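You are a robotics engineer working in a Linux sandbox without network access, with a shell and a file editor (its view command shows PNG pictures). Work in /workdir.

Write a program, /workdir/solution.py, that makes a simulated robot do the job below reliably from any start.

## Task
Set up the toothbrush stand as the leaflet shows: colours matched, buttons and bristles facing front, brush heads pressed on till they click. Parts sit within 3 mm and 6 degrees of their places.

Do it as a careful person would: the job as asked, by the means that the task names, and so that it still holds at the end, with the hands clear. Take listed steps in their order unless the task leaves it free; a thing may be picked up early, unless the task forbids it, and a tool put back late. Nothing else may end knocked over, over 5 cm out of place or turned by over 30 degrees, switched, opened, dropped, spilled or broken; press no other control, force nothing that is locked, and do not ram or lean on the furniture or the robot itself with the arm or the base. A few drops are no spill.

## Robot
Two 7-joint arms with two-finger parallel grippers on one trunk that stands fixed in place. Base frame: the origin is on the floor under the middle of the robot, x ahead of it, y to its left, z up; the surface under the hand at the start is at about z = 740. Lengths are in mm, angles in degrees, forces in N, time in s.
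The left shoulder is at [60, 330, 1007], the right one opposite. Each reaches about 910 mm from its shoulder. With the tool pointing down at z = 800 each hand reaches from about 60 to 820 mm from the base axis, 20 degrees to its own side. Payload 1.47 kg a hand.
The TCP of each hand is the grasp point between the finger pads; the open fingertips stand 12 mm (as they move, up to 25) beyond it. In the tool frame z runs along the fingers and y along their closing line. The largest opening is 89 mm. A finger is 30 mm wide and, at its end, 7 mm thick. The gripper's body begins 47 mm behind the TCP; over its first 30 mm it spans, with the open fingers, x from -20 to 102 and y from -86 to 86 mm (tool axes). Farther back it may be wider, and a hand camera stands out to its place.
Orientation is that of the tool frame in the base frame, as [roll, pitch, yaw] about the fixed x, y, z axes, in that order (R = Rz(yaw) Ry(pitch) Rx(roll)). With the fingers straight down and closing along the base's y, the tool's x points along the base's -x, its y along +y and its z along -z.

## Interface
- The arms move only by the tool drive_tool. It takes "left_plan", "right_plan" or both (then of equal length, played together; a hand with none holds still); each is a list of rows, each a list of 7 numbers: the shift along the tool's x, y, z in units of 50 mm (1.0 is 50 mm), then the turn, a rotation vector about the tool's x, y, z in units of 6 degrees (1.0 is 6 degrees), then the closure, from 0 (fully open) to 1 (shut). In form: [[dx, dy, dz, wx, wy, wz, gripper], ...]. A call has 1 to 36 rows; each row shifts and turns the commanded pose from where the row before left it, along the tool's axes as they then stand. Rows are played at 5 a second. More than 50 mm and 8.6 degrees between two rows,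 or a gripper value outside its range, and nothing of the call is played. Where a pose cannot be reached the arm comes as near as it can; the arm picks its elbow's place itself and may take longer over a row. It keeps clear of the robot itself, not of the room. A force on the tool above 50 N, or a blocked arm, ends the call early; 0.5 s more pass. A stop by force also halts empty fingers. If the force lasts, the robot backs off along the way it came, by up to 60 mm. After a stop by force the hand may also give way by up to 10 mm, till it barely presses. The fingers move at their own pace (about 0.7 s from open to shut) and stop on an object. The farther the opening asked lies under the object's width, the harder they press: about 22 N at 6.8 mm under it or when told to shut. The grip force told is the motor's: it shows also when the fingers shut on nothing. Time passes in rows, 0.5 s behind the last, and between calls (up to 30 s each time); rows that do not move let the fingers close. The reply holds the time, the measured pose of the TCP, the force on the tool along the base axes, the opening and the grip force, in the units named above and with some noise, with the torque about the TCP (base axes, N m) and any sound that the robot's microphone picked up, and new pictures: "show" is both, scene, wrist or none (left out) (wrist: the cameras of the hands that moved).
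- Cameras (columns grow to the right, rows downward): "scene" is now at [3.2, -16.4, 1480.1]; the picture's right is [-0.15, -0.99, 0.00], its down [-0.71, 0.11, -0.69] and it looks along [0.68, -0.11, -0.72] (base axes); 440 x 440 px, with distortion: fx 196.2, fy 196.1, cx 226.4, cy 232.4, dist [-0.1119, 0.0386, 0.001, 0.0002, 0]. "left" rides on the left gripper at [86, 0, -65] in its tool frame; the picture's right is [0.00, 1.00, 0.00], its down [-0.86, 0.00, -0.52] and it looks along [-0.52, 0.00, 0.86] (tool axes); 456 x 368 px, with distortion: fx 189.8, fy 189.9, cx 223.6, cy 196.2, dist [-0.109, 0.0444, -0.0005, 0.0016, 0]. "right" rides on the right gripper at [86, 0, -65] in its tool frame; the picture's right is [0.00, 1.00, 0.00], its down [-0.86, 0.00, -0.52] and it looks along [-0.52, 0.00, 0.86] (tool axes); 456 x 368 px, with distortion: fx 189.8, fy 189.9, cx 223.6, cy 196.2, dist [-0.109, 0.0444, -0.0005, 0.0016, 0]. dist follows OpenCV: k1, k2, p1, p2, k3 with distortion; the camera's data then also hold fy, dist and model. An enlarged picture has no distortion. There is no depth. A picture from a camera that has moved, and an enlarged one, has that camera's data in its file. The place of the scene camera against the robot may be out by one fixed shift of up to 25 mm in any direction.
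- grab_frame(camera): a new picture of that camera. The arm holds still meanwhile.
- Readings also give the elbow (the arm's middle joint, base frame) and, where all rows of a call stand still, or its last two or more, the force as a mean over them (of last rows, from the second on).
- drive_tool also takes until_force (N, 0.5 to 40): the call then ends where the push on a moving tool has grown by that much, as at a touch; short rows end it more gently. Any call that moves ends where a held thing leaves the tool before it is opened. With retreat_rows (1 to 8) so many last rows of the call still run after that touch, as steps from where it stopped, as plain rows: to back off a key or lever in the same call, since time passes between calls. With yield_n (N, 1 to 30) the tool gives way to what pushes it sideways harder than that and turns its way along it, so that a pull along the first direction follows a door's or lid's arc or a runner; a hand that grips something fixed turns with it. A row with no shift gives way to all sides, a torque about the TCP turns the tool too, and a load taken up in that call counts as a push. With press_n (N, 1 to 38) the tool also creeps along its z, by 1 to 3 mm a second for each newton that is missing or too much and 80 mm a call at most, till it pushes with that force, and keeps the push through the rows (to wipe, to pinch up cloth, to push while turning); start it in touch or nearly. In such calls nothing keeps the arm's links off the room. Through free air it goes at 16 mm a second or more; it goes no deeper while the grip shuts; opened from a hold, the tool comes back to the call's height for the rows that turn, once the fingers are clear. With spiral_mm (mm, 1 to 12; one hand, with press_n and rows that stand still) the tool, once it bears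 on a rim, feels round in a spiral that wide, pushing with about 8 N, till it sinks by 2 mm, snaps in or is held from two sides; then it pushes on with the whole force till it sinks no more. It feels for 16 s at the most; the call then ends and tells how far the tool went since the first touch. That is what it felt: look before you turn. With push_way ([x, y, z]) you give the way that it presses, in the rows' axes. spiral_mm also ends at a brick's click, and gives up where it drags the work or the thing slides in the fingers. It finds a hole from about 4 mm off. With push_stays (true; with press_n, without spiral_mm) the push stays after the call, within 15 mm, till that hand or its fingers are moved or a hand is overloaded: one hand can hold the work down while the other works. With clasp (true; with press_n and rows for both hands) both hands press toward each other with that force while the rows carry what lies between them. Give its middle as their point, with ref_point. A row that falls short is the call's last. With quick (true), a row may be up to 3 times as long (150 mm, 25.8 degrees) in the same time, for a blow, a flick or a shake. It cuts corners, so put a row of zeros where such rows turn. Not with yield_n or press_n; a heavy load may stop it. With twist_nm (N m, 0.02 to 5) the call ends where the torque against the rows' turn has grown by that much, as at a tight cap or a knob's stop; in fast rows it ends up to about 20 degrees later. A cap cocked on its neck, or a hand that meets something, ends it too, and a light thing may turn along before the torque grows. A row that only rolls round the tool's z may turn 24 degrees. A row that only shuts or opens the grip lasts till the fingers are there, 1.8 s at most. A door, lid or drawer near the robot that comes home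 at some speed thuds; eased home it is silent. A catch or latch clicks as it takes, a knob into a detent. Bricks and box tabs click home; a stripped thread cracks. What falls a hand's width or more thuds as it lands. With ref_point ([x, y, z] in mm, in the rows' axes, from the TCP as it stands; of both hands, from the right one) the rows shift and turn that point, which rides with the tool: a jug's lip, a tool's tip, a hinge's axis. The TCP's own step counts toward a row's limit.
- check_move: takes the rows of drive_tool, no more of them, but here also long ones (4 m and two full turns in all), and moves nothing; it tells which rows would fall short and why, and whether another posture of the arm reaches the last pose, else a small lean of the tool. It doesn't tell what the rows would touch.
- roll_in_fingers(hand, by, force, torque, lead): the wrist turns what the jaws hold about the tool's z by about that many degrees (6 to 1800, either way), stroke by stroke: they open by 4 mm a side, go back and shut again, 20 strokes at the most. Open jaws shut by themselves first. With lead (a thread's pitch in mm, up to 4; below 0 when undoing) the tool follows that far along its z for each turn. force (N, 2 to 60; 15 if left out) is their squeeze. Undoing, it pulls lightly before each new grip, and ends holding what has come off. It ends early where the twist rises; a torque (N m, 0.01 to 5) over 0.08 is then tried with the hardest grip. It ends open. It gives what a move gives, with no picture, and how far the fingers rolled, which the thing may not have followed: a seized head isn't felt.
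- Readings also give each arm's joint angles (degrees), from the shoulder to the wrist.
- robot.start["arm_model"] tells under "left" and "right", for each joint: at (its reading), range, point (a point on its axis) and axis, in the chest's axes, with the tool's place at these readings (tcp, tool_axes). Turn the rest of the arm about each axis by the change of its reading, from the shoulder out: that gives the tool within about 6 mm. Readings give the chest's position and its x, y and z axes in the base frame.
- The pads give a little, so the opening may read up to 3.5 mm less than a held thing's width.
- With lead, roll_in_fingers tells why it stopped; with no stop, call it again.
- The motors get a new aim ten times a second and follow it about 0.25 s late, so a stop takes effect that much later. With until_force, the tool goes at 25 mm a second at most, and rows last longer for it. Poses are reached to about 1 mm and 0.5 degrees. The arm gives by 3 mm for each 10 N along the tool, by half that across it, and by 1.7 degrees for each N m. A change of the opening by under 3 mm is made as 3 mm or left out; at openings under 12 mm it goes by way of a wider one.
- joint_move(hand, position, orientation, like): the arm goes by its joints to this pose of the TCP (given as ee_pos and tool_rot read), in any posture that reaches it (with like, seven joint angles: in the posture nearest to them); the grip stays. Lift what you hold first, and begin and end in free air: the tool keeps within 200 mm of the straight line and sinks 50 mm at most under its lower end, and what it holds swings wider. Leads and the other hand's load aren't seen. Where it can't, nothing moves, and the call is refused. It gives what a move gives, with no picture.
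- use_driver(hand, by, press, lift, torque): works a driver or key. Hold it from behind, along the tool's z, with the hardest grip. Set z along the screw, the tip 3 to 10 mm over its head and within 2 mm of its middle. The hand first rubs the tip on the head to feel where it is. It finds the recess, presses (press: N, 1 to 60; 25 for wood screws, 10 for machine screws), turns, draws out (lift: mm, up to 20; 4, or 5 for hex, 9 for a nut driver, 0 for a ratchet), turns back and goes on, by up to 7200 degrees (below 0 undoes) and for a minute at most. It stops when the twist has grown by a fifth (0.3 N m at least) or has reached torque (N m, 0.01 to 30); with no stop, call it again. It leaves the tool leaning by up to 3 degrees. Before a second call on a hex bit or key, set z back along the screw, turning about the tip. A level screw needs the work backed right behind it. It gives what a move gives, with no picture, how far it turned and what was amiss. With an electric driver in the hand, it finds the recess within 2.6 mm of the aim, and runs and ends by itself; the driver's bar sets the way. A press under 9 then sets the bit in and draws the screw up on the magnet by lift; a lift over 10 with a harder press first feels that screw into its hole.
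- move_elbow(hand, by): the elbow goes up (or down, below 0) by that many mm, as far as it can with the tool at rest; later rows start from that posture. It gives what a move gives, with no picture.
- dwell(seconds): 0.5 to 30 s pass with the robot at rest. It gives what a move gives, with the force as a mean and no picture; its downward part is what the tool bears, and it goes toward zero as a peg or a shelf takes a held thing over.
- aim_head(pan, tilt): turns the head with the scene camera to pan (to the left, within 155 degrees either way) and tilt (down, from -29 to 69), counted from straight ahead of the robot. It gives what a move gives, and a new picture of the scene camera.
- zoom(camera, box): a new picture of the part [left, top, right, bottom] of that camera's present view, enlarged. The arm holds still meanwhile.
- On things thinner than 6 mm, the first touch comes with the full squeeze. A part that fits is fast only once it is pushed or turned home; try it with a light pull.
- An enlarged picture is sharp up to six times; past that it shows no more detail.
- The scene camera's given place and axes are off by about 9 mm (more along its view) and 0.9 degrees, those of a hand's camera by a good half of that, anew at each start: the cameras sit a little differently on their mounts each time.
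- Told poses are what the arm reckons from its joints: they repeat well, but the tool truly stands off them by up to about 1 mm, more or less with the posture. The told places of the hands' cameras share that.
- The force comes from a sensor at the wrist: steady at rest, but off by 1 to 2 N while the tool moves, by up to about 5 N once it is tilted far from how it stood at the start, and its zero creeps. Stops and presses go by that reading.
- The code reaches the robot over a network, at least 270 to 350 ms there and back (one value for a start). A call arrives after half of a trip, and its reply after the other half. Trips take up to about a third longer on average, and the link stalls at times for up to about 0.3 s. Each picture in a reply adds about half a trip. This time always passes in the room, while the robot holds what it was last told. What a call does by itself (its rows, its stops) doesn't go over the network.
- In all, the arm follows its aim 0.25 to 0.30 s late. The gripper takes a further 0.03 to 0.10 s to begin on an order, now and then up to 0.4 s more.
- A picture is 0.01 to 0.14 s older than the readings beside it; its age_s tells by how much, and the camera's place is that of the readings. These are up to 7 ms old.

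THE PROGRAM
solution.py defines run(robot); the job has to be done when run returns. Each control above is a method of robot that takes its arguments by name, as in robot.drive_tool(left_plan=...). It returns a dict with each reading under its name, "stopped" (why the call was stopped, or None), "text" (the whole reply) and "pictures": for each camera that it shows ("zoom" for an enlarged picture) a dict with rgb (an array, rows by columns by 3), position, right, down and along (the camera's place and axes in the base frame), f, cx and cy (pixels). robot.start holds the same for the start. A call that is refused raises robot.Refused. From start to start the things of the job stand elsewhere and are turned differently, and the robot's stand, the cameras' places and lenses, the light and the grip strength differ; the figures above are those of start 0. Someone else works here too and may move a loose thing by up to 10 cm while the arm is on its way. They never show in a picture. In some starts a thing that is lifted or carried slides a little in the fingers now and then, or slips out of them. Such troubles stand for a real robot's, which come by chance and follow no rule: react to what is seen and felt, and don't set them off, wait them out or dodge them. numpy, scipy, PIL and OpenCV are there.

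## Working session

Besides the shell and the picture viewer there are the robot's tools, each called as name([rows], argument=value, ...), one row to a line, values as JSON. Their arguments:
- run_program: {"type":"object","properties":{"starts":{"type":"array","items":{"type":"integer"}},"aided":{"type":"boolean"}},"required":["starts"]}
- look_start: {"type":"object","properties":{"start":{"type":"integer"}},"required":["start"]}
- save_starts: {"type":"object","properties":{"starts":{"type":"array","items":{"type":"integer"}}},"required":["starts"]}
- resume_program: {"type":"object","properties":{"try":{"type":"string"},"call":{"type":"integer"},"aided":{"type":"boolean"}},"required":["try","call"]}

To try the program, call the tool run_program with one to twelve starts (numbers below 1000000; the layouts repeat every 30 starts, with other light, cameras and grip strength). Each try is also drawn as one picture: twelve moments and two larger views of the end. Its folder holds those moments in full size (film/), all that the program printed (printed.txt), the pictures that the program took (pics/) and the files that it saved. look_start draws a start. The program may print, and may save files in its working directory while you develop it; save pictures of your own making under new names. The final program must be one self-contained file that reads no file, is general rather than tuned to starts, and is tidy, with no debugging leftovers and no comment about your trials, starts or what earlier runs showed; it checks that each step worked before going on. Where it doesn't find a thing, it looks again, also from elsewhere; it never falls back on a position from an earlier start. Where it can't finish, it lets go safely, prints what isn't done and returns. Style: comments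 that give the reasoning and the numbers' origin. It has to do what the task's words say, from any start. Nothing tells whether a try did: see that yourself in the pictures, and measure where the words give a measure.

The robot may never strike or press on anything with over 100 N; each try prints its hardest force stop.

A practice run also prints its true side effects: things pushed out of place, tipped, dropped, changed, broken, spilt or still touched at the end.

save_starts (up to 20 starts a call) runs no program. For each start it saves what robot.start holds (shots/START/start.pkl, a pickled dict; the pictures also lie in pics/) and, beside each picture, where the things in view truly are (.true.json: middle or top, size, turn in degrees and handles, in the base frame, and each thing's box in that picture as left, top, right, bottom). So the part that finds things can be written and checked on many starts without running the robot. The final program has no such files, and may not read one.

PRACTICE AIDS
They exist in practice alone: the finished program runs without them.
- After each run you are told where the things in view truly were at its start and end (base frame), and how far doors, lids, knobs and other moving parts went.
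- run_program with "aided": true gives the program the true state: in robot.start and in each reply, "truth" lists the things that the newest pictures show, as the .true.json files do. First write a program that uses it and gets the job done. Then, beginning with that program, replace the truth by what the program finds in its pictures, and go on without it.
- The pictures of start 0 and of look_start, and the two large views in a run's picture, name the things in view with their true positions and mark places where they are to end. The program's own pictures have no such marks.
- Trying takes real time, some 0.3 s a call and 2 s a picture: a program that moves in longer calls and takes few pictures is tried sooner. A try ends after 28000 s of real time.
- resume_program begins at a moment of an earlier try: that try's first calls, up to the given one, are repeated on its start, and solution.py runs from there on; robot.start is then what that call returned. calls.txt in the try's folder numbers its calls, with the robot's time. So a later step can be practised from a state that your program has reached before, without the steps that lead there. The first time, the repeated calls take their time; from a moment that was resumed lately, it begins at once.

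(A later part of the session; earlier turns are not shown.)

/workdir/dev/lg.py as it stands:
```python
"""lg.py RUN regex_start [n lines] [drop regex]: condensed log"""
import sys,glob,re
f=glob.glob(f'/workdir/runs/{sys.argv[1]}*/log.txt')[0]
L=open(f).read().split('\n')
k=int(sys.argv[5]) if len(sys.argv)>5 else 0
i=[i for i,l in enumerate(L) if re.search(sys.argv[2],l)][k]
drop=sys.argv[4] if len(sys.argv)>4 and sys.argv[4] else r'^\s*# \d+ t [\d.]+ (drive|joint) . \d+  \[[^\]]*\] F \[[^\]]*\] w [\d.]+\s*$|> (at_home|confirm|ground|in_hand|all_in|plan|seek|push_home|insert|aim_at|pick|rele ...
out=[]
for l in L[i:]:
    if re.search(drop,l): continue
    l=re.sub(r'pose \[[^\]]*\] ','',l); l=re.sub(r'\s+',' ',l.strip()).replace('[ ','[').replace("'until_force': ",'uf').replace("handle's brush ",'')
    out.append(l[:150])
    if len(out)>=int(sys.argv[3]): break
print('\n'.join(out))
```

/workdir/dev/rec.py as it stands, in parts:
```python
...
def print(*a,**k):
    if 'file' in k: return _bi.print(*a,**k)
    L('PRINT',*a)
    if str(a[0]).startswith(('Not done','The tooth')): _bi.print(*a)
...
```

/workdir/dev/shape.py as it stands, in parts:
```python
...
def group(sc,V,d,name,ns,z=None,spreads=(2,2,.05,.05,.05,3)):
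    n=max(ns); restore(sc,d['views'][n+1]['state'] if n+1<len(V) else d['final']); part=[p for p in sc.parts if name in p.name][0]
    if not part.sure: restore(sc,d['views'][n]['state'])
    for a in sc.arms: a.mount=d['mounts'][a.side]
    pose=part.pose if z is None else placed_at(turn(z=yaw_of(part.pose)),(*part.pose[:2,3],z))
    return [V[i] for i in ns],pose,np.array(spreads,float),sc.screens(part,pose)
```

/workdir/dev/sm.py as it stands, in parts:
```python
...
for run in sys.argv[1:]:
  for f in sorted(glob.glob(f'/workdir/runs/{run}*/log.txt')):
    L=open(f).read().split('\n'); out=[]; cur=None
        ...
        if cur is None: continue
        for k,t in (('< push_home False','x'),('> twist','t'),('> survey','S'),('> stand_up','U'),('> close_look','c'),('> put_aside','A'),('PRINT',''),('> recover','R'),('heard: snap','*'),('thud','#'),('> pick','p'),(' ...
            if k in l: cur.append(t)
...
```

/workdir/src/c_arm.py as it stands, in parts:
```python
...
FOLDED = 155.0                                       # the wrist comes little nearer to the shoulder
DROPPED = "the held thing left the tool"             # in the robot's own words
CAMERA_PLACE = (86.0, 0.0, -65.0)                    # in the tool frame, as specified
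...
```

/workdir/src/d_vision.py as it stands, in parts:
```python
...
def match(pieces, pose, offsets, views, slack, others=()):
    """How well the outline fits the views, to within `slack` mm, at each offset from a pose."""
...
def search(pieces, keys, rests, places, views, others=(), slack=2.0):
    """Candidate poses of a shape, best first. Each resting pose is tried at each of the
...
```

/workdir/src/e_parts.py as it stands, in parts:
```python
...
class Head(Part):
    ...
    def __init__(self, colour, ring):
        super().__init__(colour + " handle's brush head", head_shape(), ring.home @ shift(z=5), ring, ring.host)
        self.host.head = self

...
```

```bash
cd /workdir/dev; export OMP_NUM_THREADS=1; python3 lg.py 020_start12 'limit at 61' 120 '^\s*# \d+ t [\d.]+ (drive|joint) . \d+  \[[^\]]*\] F \[[^\]]*\] w [\d.]+\s*$|> (at_home|confirm|ground|in_hand|all_in|plan|seek|push_home|insert|aim_at|pick|release|approach)|< (ground|all_in|approach True|plan|pick|aim_at|push_home True|confirm True|seek None.*f0.00|survey|find|close_look)|fit|^\s*view' | head -100
```

```text
# 466 t 925.6 drive l 12 [421.5 58.5 920. ] F [2.9 3.4 7.4] w 4.4 stopped in row 7 (left hand): the force on the tool passed its limit at 61 N (the re
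< set_down RAISED Setback('stopped in row 7 (left hand): the force on the tool passed its limit at 61 N (the readings are from after the stop); the co
< put_aside RAISED Setback('stopped in row 7 (left hand): the force on the tool passed its limit at 61 N (the readings are from after the stop); the c
PRINT blue handle: stopped in row 7 (left hand): the force on the tool passed its limit at 61 N (the readings are from after the stop); the commanded 
# 467 t 928.1 drive l 2 [422.4 58.2 920.3] F [-1.1 -0.1 -0.5] w 20.0 stops so far: 1, the hardest at 61 N
# 468 t 929.3 drive l 2 [416.7 56.5 939.3] F [-1.3 -0.1 -0.3] w 20.0 stops so far: 1, the hardest at 61 N
> find blue handle
> survey -50.08 42.27 0
# 470 t 935.9 drive l 27 [408.1 50.3 1010. ] F [-1.1 -0.2 -0.3] w 20.0 stops so far: 1, the hardest at 61 N
# 473 t 940.3 drive l 14 [429.9 42.2 1011.2] F [-1.1 -0.1 -0.5] w 20.0 stops so far: 1, the hardest at 61 N
# 476 t 944.7 drive l 14 [439.3 62.9 1012.3] F [-1. -0.2 -0.4] w 20.0 stops so far: 1, the hardest at 61 N
< confirm False yaw -0.7 f0.00 mine-true [16.65 -32.67 -0.33] dyaw -179.7 tilt 90
< seek None yaw 179.0 f0.90 mine-true [-0.35 0.88 -0.28] dyaw 0.0 tilt 90
> survey -70 0 0
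# 479 t 958.9 drive l 25 [390.2 9.3 1012.1] F [-1.1 -0.1 -0.4] w 20.0 stops so far: 1, the hardest at 61 N
# 482 t 963.3 drive l 14 [411.7 0.7 1012.3] F [-1.1 -0.2 -0.4] w 20.0 stops so far: 1, the hardest at 61 N
# 485 t 967.7 drive l 14 [420. 22. 1013.6] F [-1. -0.2 -0.3] w 20.0 stops so far: 1, the hardest at 61 N
< seek None yaw -61.4 f0.71 mine-true [-0.89 1.67 0.59] dyaw -78.4 tilt 0 cpu 4.1
> close_look blue handle
# 488 t 980.6 drive l 27 [447.7 76.4 990.6] F [-0.9 0.4 -1. ] w 20.0 stops so far: 1, the hardest at 61 N
# 491 t 987.6 drive l 27 [455.6 79.4 990.8] F [-0.9 -0.3 -0.5] w 20.0 stops so far: 1, the hardest at 61 N
< seek None yaw 19.1 f0.63 mine-true [3.23 3.17 -3.79] dyaw 2.1 tilt 0
< seek None yaw 19.1 f0.63 mine-true [3.23 3.17 -3.79] dyaw 2.1 tilt 0
< seek None yaw 19.1 f0.63 mine-true [3.23 3.17 -3.79] dyaw 2.1 tilt 0 cpu 3.1
< at_home False off seat [0.06 -1.04 -3.81 0.44 -0.08 19.62] | off home [0.06 -1.04 -3.81 0.44 -0.08 19.62]
# 495 t 998.1 drive l 21 [475.6 85. 954.4] F [-1.1 -0.3 -0.5] w 40.0 stops so far: 1, the hardest at 61 N
# 498 t 1000.3 drive l 3 [475.5 85.1 954.5] F [-1. -0.3 -0.5] w 40.0 stops so far: 1, the hardest at 61 N
# 500 t 1001.9 drive l 1 [474.8 88.1 949.9] F [-1.1 -0.1 -0.7] w 40.0 stops so far: 1, the hardest at 61 N
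# 501 t 1006.7 drive l 20 {uf4} [474.8 87.4 874.2] F [-0.9 -0.3 -0.7] w 40.0 stops so far: 1, the hardest at 61 N
# 502 t 1008.1 drive l 2 [476. 87.3 873.9] F [-1. -0.5 -0.5] w 26.5 stops so far: 1, the hardest at 61 N
> twist left blue handle
# 503 t 1009.4 drive l 2 [475.8 86.9 874. ] F [-0.7 -2.8 -0.8] w 26.5 stops so far: 1, the hardest at 61 N
# 504 t 1010.8 drive l 2 [475.8 87.8 874. ] F [-0.8 -0.3 -0.9] w 40.5 stops so far: 1, the hardest at 61 N
# 505 t 1012.8 drive l 6 [475.5 87.9 953.3] F [-1.1 -0.2 -0.9] w 40.5 stops so far: 1, the hardest at 61 N
< confirm False yaw 0.1 f0.00 mine-true [2.74 4.11 -5.53] dyaw -3.9 tilt 0
< release RAISED Setback('it did not stay')
PRINT blue handle: it did not stay
> recover
# 507 t 1014.4 drive r 1 [351. -451.2 1101.2] F [0.1 -0.2 0.1] w 70.4 stops so far: 1, the hardest at 61 N
# 508 t 1015.5 drive l 1 [475.3 88. 963.1] F [-0.9 -0.5 -0.7] w 40.5 stops so far: 1, the hardest at 61 N
> find blue handle
> survey 0.38 70.50 0
# 509 t 1016.9 drive r 3 [350.4 -450.9 1079.7] F [0.2 0.1 0.1] w 70.4 stops so far: 1, the hardest at 61 N
# 511 t 1018.9 drive l 4 [461.2 79.8 1014. ] F [-1. -0.3 -1.1] w 40.5 stops so far: 1, the hardest at 61 N
# 514 t 1023.3 drive l 14 [482.8 70.8 1013.6] F [-1. -0.1 -0.8] w 40.5 stops so far: 1, the hardest at 61 N
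# 517 t 1027.8 drive l 14 [491.2 92. 1013.7] F [-1. -0.3 -0.8] w 40.5 stops so far: 1, the hardest at 61 N
< seek None yaw -64.4 f0.78 mine-true [-1.68 0.83 0.43] dyaw -68.4 tilt 0 cpu 5.8
> close_look blue handle
# 520 t 1043.9 drive l 28 [446.5 78.2 990.3] F [-0.8 0.5 -1.3] w 40.5 stops so far: 1, the hardest at 61 N
# 523 t 1050.9 drive l 27 [453.5 80.7 990.7] F [-0.8 0. -0.8] w 40.5 stops so far: 1, the hardest at 61 N
< seek None yaw 3.4 f0.86 mine-true [-1.74 1.14 0.05] dyaw -0.6 tilt 0 cpu 3.2
< at_home False off seat [-5.17 -3.58 0.05 0.18 0.21 3.12] | off home [-5.17 -3.58 0.05 0.18 0.21 3.12]
# 527 t 1061.9 drive l 22 [470.7 83.7 959. ] F [-1. -0.1 -0.9] w 40.5 stops so far: 1, the hardest at 61 N
# 530 t 1064.1 drive l 3 [470.7 83.6 959.1] F [-1.1 -0.1 -0.8] w 40.5 stops so far: 1, the hardest at 61 N
# 532 t 1065.7 drive l 1 [470.6 83.2 954.4] F [-1. 0. -0.8] w 40.5 stops so far: 1, the hardest at 61 N
# 533 t 1070.4 drive l 19 {uf4} [470.7 83.6 877.7] F [-0.9 -0.1 -0.9] w 40.5 stops so far: 1, the hardest at 61 N
# 534 t 1071.8 drive l 2 [470.8 83.6 878. ] F [-0.9 0.1 -0.6] w 26.0 stops so far: 1, the hardest at 61 N
# 536 t 1074.8 drive l 6 [475.5 87. 908. ] F [-0.8 0. -2. ] w 26.0 stops so far: 1, the hardest at 61 N
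< in_hand None held [-0.05 -0.16 115.27 46.65 -173.82 -0.14] mine-true [-1.61 1.19 -0.06] dyaw 0.9 tilt 0
# 538 t 1076.6 drive l 1 [475.9 87. 903.9] F [-0.9 -0.1 -1.9] w 26.0 stops so far: 1, the hardest at 61 N
# 539 t 1077.7 drive l 1 [475.9 86.9 900.7] F [-0.8 0. -1.9] w 26.0 stops so far: 1, the hardest at 61 N
# 540 t 1078.7 drive l 1 [476.2 86.9 898.5] F [-0.8 0. -2. ] w 26.0 stops so far: 1, the hardest at 61 N
# 541 t 1080.8 drive l 23 {uf4.0} [476.6 86.5 896.2] F [-1.2 0.2 -0.4] w 26.0 stopped in row 6 stops so far: 1, the hardest at 61 N
# 542 t 1082.5 drive l 21 {uf4.0} [476.7 86.4 896.2] F [-1.2 0.2 -0.5] w 26.0 stopped in row 5 stops so far: 1, the hardest at 61 N
# 543 t 1083.8 drive l 2 [476.2 86.6 907.9] F [-0.9 0. -2.1] w 26.0 stops so far: 1, the hardest at 61 N
< push_home False
< in_hand None held [-0.07 -0.23 115.14 46.93 -173.74 -0.2 ] mine-true [-1.88 1.43 -0.34] dyaw 0.7 tilt 0
# 545 t 1085.5 drive l 1 [477.1 87.8 904. ] F [-1.1 -0.1 -1.8] w 26.0 stops so far: 1, the hardest at 61 N
# 546 t 1086.7 drive l 1 [476.5 87. 901. ] F [-0.8 0. -1.9] w 26.0 stops so far: 1, the hardest at 61 N
# 547 t 1087.7 drive l 1 [476.8 86.8 898.4] F [-0.9 0. -1.9] w 26.0 stops so far: 1, the hardest at 61 N
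# 548 t 1089.8 drive l 23 {uf4.0} [476.9 86.6 896. ] F [-1.1 0.1 -0.3] w 26.0 stopped in row 6 stops so far: 1, the hardest at 61 N
# 549 t 1091.5 drive l 21 {uf4.0} [477. 86.5 896. ] F [-1. 0.1 -0.7] w 26.0 stopped in row 5 stops so far: 1, the hardest at 61 N
# 550 t 1092.8 drive l 2 [476.7 86.6 908.2] F [-0.9 0. -2. ] w 26.0 stops so far: 1, the hardest at 61 N
< push_home False
# 551 t 1093.9 drive l 1 [475.6 87.8 904.3] F [-0.8 -0.1 -1.8] w 26.0 stops so far: 1, the hardest at 61 N
# 552 t 1094.9 drive l 1 [475.3 86.8 901.2] F [-0.9 0. -1.9] w 26.0 stops so far: 1, the hardest at 61 N
# 553 t 1096.0 drive l 1 [475.3 87. 898.3] F [-1. -0.1 -1.9] w 26.0 stops so far: 1, the hardest at 61 N
# 554 t 1097.9 drive l 23 {uf4.0} [475.8 86.7 896. ] F [-1. 0. -0.7] w 26.0 stopped in row 6 stops so far: 1, the hardest at 61 N
# 555 t 1099.5 drive l 21 {uf4.0} [475.8 86.7 896. ] F [-1.1 0. -0.9] w 26.0 stopped in row 4 stops so far: 1, the hardest at 61 N
# 556 t 1100.7 drive l 2 [475.2 86.9 908.4] F [-1. -0.1 -1.9] w 26.0 stops so far: 1, the hardest at 61 N
< push_home False
# 557 t 1101.8 drive l 1 [476.2 88.1 903.6] F [-1. -0.2 -1.9] w 26.0 stops so far: 1, the hardest at 61 N
# 558 t 1102.8 drive l 1 [475.9 87.9 901.3] F [-1. -0.1 -2.1] w 26.0 stops so far: 1, the hardest at 61 N
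# 559 t 1103.9 drive l 1 [476.2 87.8 898.1] F [-1. -0.2 -1.9] w 26.0 stops so far: 1, the hardest at 61 N
# 560 t 1106.0 drive l 23 {uf4.0} [476.4 87.7 896. ] F [-1.3 0. -0.5] w 26.0 stopped in row 6 stops so far: 1, the hardest at 61 N
# 561 t 1107.5 drive l 21 {uf4.0} [476.3 87.5 896. ] F [-1.3 0.3 -0.5] w 26.0 stopped in row 4 stops so far: 1, the hardest at 61 N
# 562 t 1108.8 drive l 2 [475.8 88. 907.9] F [-1. -0.1 -2. ] w 26.0 stops so far: 1, the hardest at 61 N
< push_home False
# 563 t 1109.8 drive l 1 [475.8 86.7 904.2] F [-1.2 -0.1 -2.1] w 26.0 stops so far: 1, the hardest at 61 N
# 564 t 1111.1 drive l 1 [475.8 86.3 901.5] F [-1.1 0. -2.1] w 26.0 stops so far: 1, the hardest at 61 N
# 565 t 1112.3 drive l 1 [476.1 85.9 897.7] F [-1. -0.1 -1.9] w 26.0 stops so far: 1, the hardest at 61 N
# 566 t 1114.3 drive l 23 {uf4.0} [476.4 86.3 895.8] F [-1.4 -0.1 -0.4] w 26.0 stopped in row 6 stops so far: 1, the hardest at 61 N
# 567 t 1116.0 drive l 21 {uf4.0} [476.5 86.2 895.8] F [-1.2 0.1 -0.6] w 26.0 stopped in row 5 stops so far: 1, the hardest at 61 N
# 568 t 1117.3 drive l 2 [476.1 86.3 908.2] F [-1. -0.2 -2. ] w 26.0 stops so far: 1, the hardest at 61 N
< push_home False
< in_hand None held [0.13 -0.27 115.22 46.62 -173.69 -0.27] mine-true [-1.85 1.39 0.28] dyaw 0.4 tilt 0
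# 570 t 1119.1 drive l 1 [477.7 87.2 904.3] F [-0.8 0. -1.9] w 26.0 stops so far: 1, the hardest at 61 N
# 571 t 1120.3 drive l 1 [477.3 86.6 900.9] F [-1. -0.1 -1.8] w 26.0 stops so far: 1, the hardest at 61 N
# 572 t 1121.3 drive l 1 [477.1 86.5 898.2] F [-0.9 0. -1.9] w 26.0 stops so far: 1, the hardest at 61 N
# 573 t 1123.3 drive l 23 {uf4.0} [478. 87.1 896. ] F [-1. -0.1 -0.7] w 26.0 stopped in row 6 stops so far: 1, the hardest at 61 NException ignored on flushing sys.stdout:
BrokenPipeError: [Errno 32] Broken pipe
```

```bash
cd /workdir/dev; cat > slides.py <<'E'
"""slides.py RUN...: slides and real drops"""
import sys,glob,re
import numpy as np
vec=lambda s:np.array([float(x) for x in s.split()])
for run in sys.argv[1:]:
  for f in sorted(glob.glob(f'/workdir/runs/{run}*/log.txt')):
    out=[];held=None;name='';dev=False;w0=None;last=None;npick=0
    for l in open(f):
        m=re.match(r'> install (.*)',l)
        if m: name=m.group(1).replace("handle's brush ",'').split()[-1]
        m=re.search(r'# \d+ t .*\] w ([\d.]+)',l)
        if m: last=float(m.group(1))
        m=re.search(r'< pick None held \[([^\]]*)\]',l)
        if m: held=vec(m.group(1)); dev=False; w0=last; npick+=1
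        if 'DEV DROP' in l: dev=True
        if 'left the tool' in l and 'PRINT' in l and not dev: out.append(name+':DROP'); held=None
        m=re.search(r'< in_hand None held \[([^\]]*)\] mine-true \[([^\]]*)\].*tilt (\d+)',l)
        if m and held is not None and not dev:
            h=vec(m.group(1)); e=vec(m.group(2)); s=h[2]-held[2]
            if abs(s)>3 or abs(w0-last)>1.2 or (np.abs(e).max()>4 and name!='ring'): out.append('%s:s%.0f w%.0f>%.0f e%.0f t%s'%(name,s,w0,last,e[2],m.group(3)))
            held=None
    print(f.split('/')[-2],npick,' | '.join(out))
E
python3 slides.py 015 016 017 018 019 020 | awk 'NF>2'; python3 slides.py 015 016 017 018 019 020 | wc -l
```

```text
018_start0 24 timer:s0 w24>23 e1 t90 | hood:s-3 w16>16 e1 t0
018_start2 18 head:s0 w11>11 e-2 t1
019_start0 14 hood:DROP
019_start10 16 handle:DROP
019_start5 8 pan:DROP | handle:DROP
019_start7 18 handle:DROP
020_start1 21 tube:s0 w34>34 e5 t1
020_start12 26 pan:s4 w18>18 e-2 t8 | tube:s0 w13>5 e21 t41 | tube:s5 w13>11 e1 t0 | handle:DROP
020_start5 16 tube:s4 w14>12 e0 t0
27
```

```bash
cd /workdir; ls runs | tr '\n' ' '; cd dev;  python3 slides.py 00 010 011 012 013 014 | awk 'NF>2'
```

```text
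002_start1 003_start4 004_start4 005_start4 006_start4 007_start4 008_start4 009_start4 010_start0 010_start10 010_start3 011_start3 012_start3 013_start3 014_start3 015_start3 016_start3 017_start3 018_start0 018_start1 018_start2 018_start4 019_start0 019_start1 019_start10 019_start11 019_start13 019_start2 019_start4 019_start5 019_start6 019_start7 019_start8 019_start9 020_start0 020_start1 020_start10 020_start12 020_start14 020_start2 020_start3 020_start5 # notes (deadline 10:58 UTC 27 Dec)
```

```bash
cd /workdir/dev; cat > ihs.py <<'E'
"""ihs.py RUN...: best in-hand scores per kind"""
import sys,glob,re,collections
import numpy as np
S=collections.defaultdict(list)
for run in sys.argv[1:]:
  for f in sorted(glob.glob(f'/workdir/runs/{run}*/log.txt')):
    cur=None
    for l in open(f):
        m=re.match(r'> install (.*)',l)
        if m: name=m.group(1).split()[-1]
        m=re.search(r'view (\d+)',l)
        if m: v=m.group(1)
        if '> in_hand' in l: cur=[]
        elif '< in_hand' in l:
            if cur: S[name].append((max(cur),f.split('/')[-2][:3]+'_'+f.split('/')[-2][9:]+':'+v))
            cur=None
        elif cur is not None and 'fit [' in l: cur.append(float(l.split()[-1]))
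for k,v in S.items():
    v.sort(); print(k,len(v),'median %.2f'%v[len(v)//2][0],' '.join('%.2f(%s)'%x for x in v[:7]))
E
python3 ihs.py 020; python3 lg.py 020_start3 'install pink name' 60 | cut -c1-130
```

```text
pan 10 median 0.95 0.80(020_12:36) 0.91(020_2:21) 0.92(020_10:21) 0.92(020_2:22) 0.95(020_1:21) 0.95(020_3:21) 0.96(020_0:21)
tube 9 median 0.67 0.17(020_12:53) 0.55(020_0:25) 0.61(020_5:25) 0.64(020_14:25) 0.67(020_10:32) 0.70(020_12:76) 0.71(020_1:37)
timer 7 median 0.68 0.65(020_3:29) 0.68(020_10:36) 0.68(020_14:29) 0.68(020_1:41) 0.70(020_2:30) 0.72(020_5:29) 0.81(020_0:29)
beaker 8 median 0.84 0.75(020_10:47) 0.77(020_14:33) 0.77(020_5:33) 0.82(020_12:87) 0.84(020_2:34) 0.85(020_1:52) 0.88(020_0:33)
handle 25 median 0.54 0.41(020_1:66) 0.45(020_10:61) 0.46(020_14:37) 0.46(020_3:37) 0.48(020_12:119) 0.48(020_5:37) 0.50(020_12:120)
ring 33 median 0.90 0.69(020_0:109) 0.75(020_10:69) 0.76(020_0:126) 0.78(020_12:145) 0.80(020_10:70) 0.81(020_1:71) 0.81(020_2:75)
head 20 median 0.87 0.77(020_5:63) 0.81(020_14:89) 0.82(020_3:73) 0.84(020_10:91) 0.84(020_14:84) 0.85(020_1:106) 0.85(020_1:116)
hood 33 median 0.99 0.80(020_10:106) 0.80(020_10:107) 0.90(020_10:119) 0.90(020_10:120) 0.90(020_1:133) 0.91(020_14:105) 0.92(020_1:134)
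> install pink name ring
< at_home False off seat [-108.99 370.47 -142.08 0.05 -0. -0.32] | off home [-111.34 369.89 -142. 0. 0. 0.04]
view 54 call 241
view 55 call 244
fit [-0.08 0.17 0.74 -0. 0. -0. ] 0.95
< confirm True yaw -0.0 f0.95 mine-true [1.15 1.29 0.22] dyaw -0.0 tilt 0
# 246 t 445.6 drive l 5 {uf4} [315.4 484.5 775.5] F [0.2 0.2 -0.2] w 33.6
view 56 call 250
fit [-0.02 0.02 2.58 -0.03 0.02 0. ] 0.92
< in_hand None held [0.22 -0.02 22.21 -127.3 -127.07 0.17] mine-true [1.06 0.26 0.29] dyaw -0.3 tilt 1
fit [0.44 -0.18 -0. 0. 0.01 -0. ] 0.97
# 254 t 465.6 drive l 29 {uf3.0} [426.6 115.2 917.8] F [-0.2 0.4 0.5] w 17.3 stopped in row 27
# 255 t 467.0 drive l 5 {uf3.0} [426.7 115.1 917.9] F [0. 0.4 0.4] w 17.3 stopped in row 3
< push_home False
view 57 call 257
fit [-0.01 0.1 0.13 -0.64 0.01 0. ] 0.88
< in_hand None held [0.33 -0.03 22.08 127.17 126.94 0.56] mine-true [1.27 0.23 0.32] dyaw -0.3 tilt 1
fit [-0.05 -0.2 0.01 -0.01 0.01 0.01] 0.95
# 261 t 477.8 drive l 29 {uf3.0} [426.9 114.9 920.2] F [0.3 0.2 0.7] w 17.3 stopped in row 23
# 262 t 479.4 drive l 8 {uf3.0} [426.9 115. 920.3] F [0.5 0.3 0. ] w 17.3 stopped in row 4
< push_home False
# 267 t 490.2 drive l 29 {uf3.0} [425.8 114.5 918. ] F [0. 0.3 0.5] w 17.3 stopped in row 27
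# 268 t 491.7 drive l 6 {uf3.0} [425.5 114.8 918. ] F [0. 0.3 0.6] w 17.3 stopped in row 4
< push_home False
# 273 t 502.1 drive l 29 {uf3.0} [426.1 116.1 920.2] F [0.1 0.2 -0.2] w 17.3 stopped in row 23
# 274 t 504.2 drive l 8 {uf3.0} [425.8 115.3 918. ] F [0.1 0.3 0.6] w 17.3 stopped in row 6
# 275 t 505.7 drive l 6 {uf3.0} [426.1 115.8 918. ] F [-0.1 0.2 0.3] w 17.3 stopped in row 4
< push_home False
# 280 t 516.7 drive l 29 {uf3.0} [426.2 114.1 918. ] F [0.2 0.5 0.3] w 17.3 stopped in row 26
# 281 t 518.2 drive l 6 {uf3.0} [426.3 114.1 918. ] F [0.1 0.4 0.1] w 17.3 stopped in row 4
< push_home False
view 58 call 283
fit [-0.04 0.04 0.17 -0.29 0.02 0. ] 0.94
< in_hand None held [0.37 -0.07 21.91 127.03 126.8 0.9 ] mine-true [1.25 0.6 0.44] dyaw -0.4 tilt 1
fit [-0.13 0.01 0. -0. 0.01 0.01] 0.95
# 287 t 529.1 drive l 29 {uf3.0} [427.1 114.5 920.2] F [-0.1 0.2 0.1] w 17.3 stopped in row 24
# 288 t 530.7 drive l 8 {uf3.0} [427.3 115.4 920.5] F [0.3 0.2 0.1] w 17.3 stopped in row 4
< push_home False
# 293 t 541.5 drive l 29 {uf3.0} [425.2 114.4 917.9] F [0.1 0.4 0.2] w 17.3 stopped in row 27
# 294 t 543.0 drive l 6 {uf3.0} [424.8 115.1 918. ] F [0. 0.2 -0.1] w 17.3 stopped in row 4
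< push_home False
# 299 t 553.5 drive l 29 {uf3.0} [426.3 116.2 920.3] F [0.1 0.3 0.2] w 17.3 stopped in row 24
# 300 t 555.2 drive l 8 {uf3.0} [425.7 116.7 920.2] F [0.2 0.2 0.3] w 17.3 stopped in row 4
< push_home False
# 305 t 565.7 drive l 29 {uf3.0} [426.1 113. 920.1] F [0. 0.2 0.1] w 17.3 stopped in row 24
# 306 t 567.2 drive l 8 {uf3.0} [426.1 113.1 920.1] F [0. 0.4 0.1] w 17.3 stopped in row 4
< push_home False
< insert RAISED Setback('it does not go in')
PRINT pink name ring: it does not go in
> recover
> put_aside left
> set_down left
view 59 call 311
< in_hand None held [0.36 -0.04 21.99 127.03 126.8 0.89] mine-true [0.6 1.15 0.42] dyaw -0.4 tilt 1
# 313 t 581.7 drive l 14 {uf2.5} [320. 65.2 765.3] F [-0.1 0.3 0. ] w 17.3 stopped in row 9
view 60 call 316
fit [1.66 0.7 -1.33 0. 0. -0. ] 0.99
< confirm True yaw -59.3 f0.99 mine-true [2.28 0.62 1.54] dyaw 0.7 tilt 0
< set_down None cpu 3.0
< put_aside None cpu 3.0
```

```bash
cd /workdir/dev; for a in "14|install blue name|22" "10|install green hood|34" "12|install pink hood|34" "14|install blue hood|24"; do IFS='|' read s p n <<<"$a"; echo "== $s $p"; python3 lg.py 020_start$s "$p" $n 2>/dev/null| cut -c1-120 | sed 's/stops so far.*//'; done
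```

```text
== 14 install blue name
> install blue name ring
< at_home False off seat [-111.17 137.3 -142.14 0.03 0.02 -0. ] | off home [-111.51 137.32 -142.19 -0. 0. 0.1 ]
view 64 call 293
view 65 call 296
fit [0.51 -0.36 0.91 -0. 0. 0. ] 0.93
< confirm True yaw 0.0 f0.93 mine-true [1.8 -0.57 0.24] dyaw 0.0 tilt 0
# 298 t 543.5 drive l 5 {uf4} [364.1 275.1 775.3] F [-0.9 0. -0.6] w 33.6
view 66 call 302
fit [0.05 0.08 2.47 -0. 0.07 0. ] 0.90
< in_hand None held [0.11 -0.08 22.27 -179.8 0.47 0.04] mine-true [0.85 -0.38 0.13] dyaw 0.2 tilt 3
fit [-0.58 -0.13 0. 0.01 0. -0. ] 0.99
# 306 t 562.6 drive l 29 {uf3.0} [475.8 137.7 917.7] F [-0.9 0.1 -0.2] w 17.6 stopped in row 26
# 307 t 564.2 drive l 6 {uf3.0} [474.7 138. 917.6] F [-0.7 0. 0. ] w 17.6 stopped in row 4
< push_home False
view 67 call 309
fit [0.07 0.09 0.06 0. 1.62 0. ] 0.91
< in_hand None held [0.18 -0.17 22.21 -179.79 0.48 -2.5 ] mine-true [0.86 -0.79 0.04] dyaw 0.2 tilt 3
fit [-0.1 -0. -0. 0.02 0. -0.01] 0.98
# 313 t 575.3 drive l 29 {uf3.0} [476.2 138. 920.2] F [-0.9 0. -0.1] w 17.6 stopped in row 23
# 314 t 576.8 drive l 9 {uf3.0} [476.5 137.8 920.2] F [-0.7 0.2 0.1] w 17.6 stopped in row 3
< push_home False
# 319 t 587.7 drive l 29 {uf3.0} [474.4 138.2 917.6] F [-0.8 0.1 0. ] w 17.6 stopped in row 26
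== 10 install green hood
> install green hood
< at_home False off seat [-29.41 443.08 -203.94 0.01 -0.02 -1.93] | off home [-45.53 441.97 -205.65 -0. 0. 0.05]
view 104 call 490
view 105 call 493
fit [-0.71 -0.08 0.72 0. 0. 0.52] 1.00
< confirm True yaw 0.4 f1.00 mine-true [-0.72 1.15 -0.11] dyaw 0.4 tilt 0
# 495 t 936.4 drive l 7 {uf4} [471.7 284.9 782. ] F [-1.3 0.3 -0.8] w 29.9
view 106 call 500
fit [-0.07 0.04 0.01 0.03 0.04 0. ] 0.80
< in_hand None held [-5.83 -0.01 37.96 178.19 -0.21 25.11] mine-true [0.04 1.1 -0.18] dyaw -0.2 tilt 0
fit [0.21 0.19 -0.01 -0.06 -0. 0.01] 0.89
# 504 t 955.5 drive l 26 {uf3.0} [515.9 -157.1 1007.7] F [-1.1 0.4 -0.1] w 16.5 stopped in row 4
< push_home False
view 107 call 506
fit [-0.05 0. -0. 0.01 0.24 0. ] 0.80
< in_hand None held [-5.87 -0.02 37.95 178.15 -0.21 25.48] mine-true [-0.43 0.65 -0.57] dyaw -0.1 tilt 0
fit [0.18 0.18 -0.01 -0.08 -0.01 0.01] 0.97
# 510 t 962.6 drive l 26 {uf3.0} [516.7 -156.6 1007.5] F [-1.2 0.5 0. ] w 16.5 stopped in row 5
< push_home False
# 515 t 969.0 drive l 26 {uf3.0} [514.7 -156.8 1007.7] F [-1.2 0.3 -0.3] w 16.5 stopped in row 5
< push_home False
# 520 t 975.4 drive l 26 {uf3.0} [515.5 -155.6 1007.7] F [-1.3 0.4 -0.6] w 16.5 stopped in row 5
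< push_home False
# 525 t 985.9 drive l 26 {uf3.0} [515.6 -157.5 985.5] F [-1.1 0.4 -0.1] w 16.5 stopped in row 25
view 108 call 528
fit [1.12 -0.77 2.16 0.01 -0.04 -0.66] 1.00
< confirm True yaw 1.2 f1.00 mine-true [-0.31 1.06 1.29] dyaw 0.2 tilt 4
< at_home True off seat [1.12 -0.77 2.16 0.16 -0.06 -0.57] | off home [0.77 -0.01 0.5 0.01 -0.04 1.43]
> review pink handle
> check pink handle
view 109 call 531
fit [-0.05 0.31 0.35 -0.06 -0.01 -0.09] 0.98
< confirm True yaw -0.2 f0.98 mine-true [-0.92 1.47 0.35] dyaw -1.2 tilt 0
fit [-0.05 0.31 0.35 -0.06 -0.01 -0.01] 0.98
== 12 install pink hood
> install pink hood
< at_home False off seat [-2.82 209.33 -203.76 0.01 -0.04 113.11] | off home [-9.69 208.61 -204.92 0.01 -0. 114.75]
# 877 t 1676.9 drive l 21 [452.4 219.2 1004.4] F [-0.7 -0.2 -1. ] w 30.8 
view 178 call 878
# 880 t 1679.9 drive l 7 [452.5 218.1 810.3] F [-0.7 -0.1 -0.9] w 30.8 
view 179 call 881
fit [0.26 1.29 0.04 -0. -0. -0.56] 1.00
< confirm True yaw 116.4 f1.00 mine-true [-1.33 1.16 -0.07] dyaw -179.6 tilt 0
# 882 t 1681.4 drive l 1 [451.6 218.3 805.3] F [-0.6 0. -0.9] w 30.8 
# 883 t 1683.5 drive l 6 {uf4} [451.3 218.6 782.3] F [-0.7 -0.2 -0.8] w 30.8 
# 884 t 1684.9 drive l 2 [451.3 219. 782.3] F [-0.7 -0.1 -0.9] w 16.3 
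# 886 t 1694.2 drive l 35 [468.9 11.2 1019.2] F [-0.6 -0.2 -0.9] w 16.3 
view 180 call 887
fit [0.09 -0.01 0.82 -0. -0.03 -0. ] 0.99
< in_hand None held [0.12 -0.01 37.63 0.19 179.75 0.01] mine-true [-0.77 0.99 0.28] dyaw 179.9 tilt 0
fit [-0.05 -0.08 0. -0.03 0.01 0.02] 0.81
# 888 t 1695.7 drive l 1 [468.4 10.9 1014.4] F [-0.7 -0.1 -0.8] w 16.3 
# 889 t 1696.7 drive l 1 [468.6 10.9 1011.2] F [-0.9 -0.3 -0.9] w 16.3 
# 890 t 1697.8 drive l 1 [468.6 10.6 1008.1] F [-0.9 -0.2 -0.9] w 16.3 
# 891 t 1699.2 drive l 26 {uf3.0} [468.7 10.4 1007.6] F [-0.9 0. -0.5] w 16.3 stopped in row 3 
# 892 t 1700.4 drive l 2 [468.6 10.9 1018.4] F [-0.8 -0.2 -1. ] w 16.3 
< push_home False
view 181 call 893
fit [0.35 0.04 -0.21 0.02 -0.64 -0. ] 0.97
< in_hand None held [-0.24 0.03 37.83 0.19 179.11 -0.03] mine-true [-0.99 1.19 -0.13] dyaw 179.8 tilt 0
fit [0.35 0.15 -0.01 -0.02 0.01 -0. ] 0.82
# 894 t 1701.9 drive l 1 [469.9 11.1 1014.6] F [-0.7 -0.1 -0.8] w 16.3 
# 895 t 1702.9 drive l 1 [469.9 11.1 1011.2] F [-0.5 -0.3 -1. ] w 16.3 
# 896 t 1704.0 drive l 1 [469.3 11.6 1008.9] F [-0.7 0. -0.9] w 16.3 
# 897 t 1705.7 drive l 27 {uf3.0} [469.9 10.7 1007.4] F [-0.8 -0.1 -0.3] w 16.3 stopped in row 5 
# 898 t 1707.0 drive l 2 [469.6 11.2 1018.4] F [-0.6 0. -0.9] w 16.3 
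< push_home False
# 899 t 1708.0 drive l 1 [467.7 11.6 1015.6] F [-0.8 0. -0.9] w 16.3 
# 900 t 1709.1 drive l 1 [467.4 11.3 1010.8] F [-0.9 0. -1. ] w 16.3 
== 14 install blue hood
> install blue hood
< at_home False off seat [-38.57 191.77 -204.41 -0.01 -0.01 44.98] | off home [-43.39 190.71 -205.21 -0.01 -0. 45.6 ]
view 103 call 537
view 104 call 540
fit [-0.78 0.61 0.37 0. 0. 0.42] 1.00
< confirm True yaw 45.9 f1.00 mine-true [1.58 -0.15 -0.02] dyaw 179.9 tilt 0
# 542 t 1016.5 drive l 6 {uf4} [428.5 328.3 782. ] F [-0.5 -0.5 -1.1] w 30.4
view 105 call 546
fit [-0.2 0.11 0.15 0.06 0.07 0.01] 0.91
< in_hand None held [0.3 -0.11 38.19 -179.94 0.01 0.21] mine-true [1.46 -0.35 0.41] dyaw -179.5 tilt 0
fit [0.34 0.07 0. 0.01 0.03 -0.01] 0.97
# 550 t 1032.4 drive l 26 {uf3.0} [470.7 136.9 1008.4] F [-0.6 -0.3 -0.8] w 16.4 stopped in row 5
< push_home False
view 106 call 552
fit [-0.69 0.14 -0.3 0.07 1.15 0.01] 0.93
< in_hand None held [-0.39 -0.25 38.5 -179.86 0.03 -1.59] mine-true [1.62 -0.19 0. ] dyaw -179.5 tilt 0
fit [0.02 -0.1 0.01 0.02 0.03 0. ] 0.97
# 556 t 1043.6 drive l 26 {uf3.0} [472.1 137.2 986.5] F [-0.6 -0.4 -0.5] w 16.4 stopped in row 26
view 107 call 559
fit [0.73 0.26 -0.06 -0. -0. -0.18] 1.00
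< confirm True yaw 0.3 f1.00 mine-true [0.99 -0.24 -1.06] dyaw -179.7 tilt 2
< at_home True off seat [0.73 0.26 -0.06 -0.04 -0.07 -0.17] | off home [-1.58 -0.42 -0.86 -0.01 0. 0.45]
> review drip pan
> check drip pan
```

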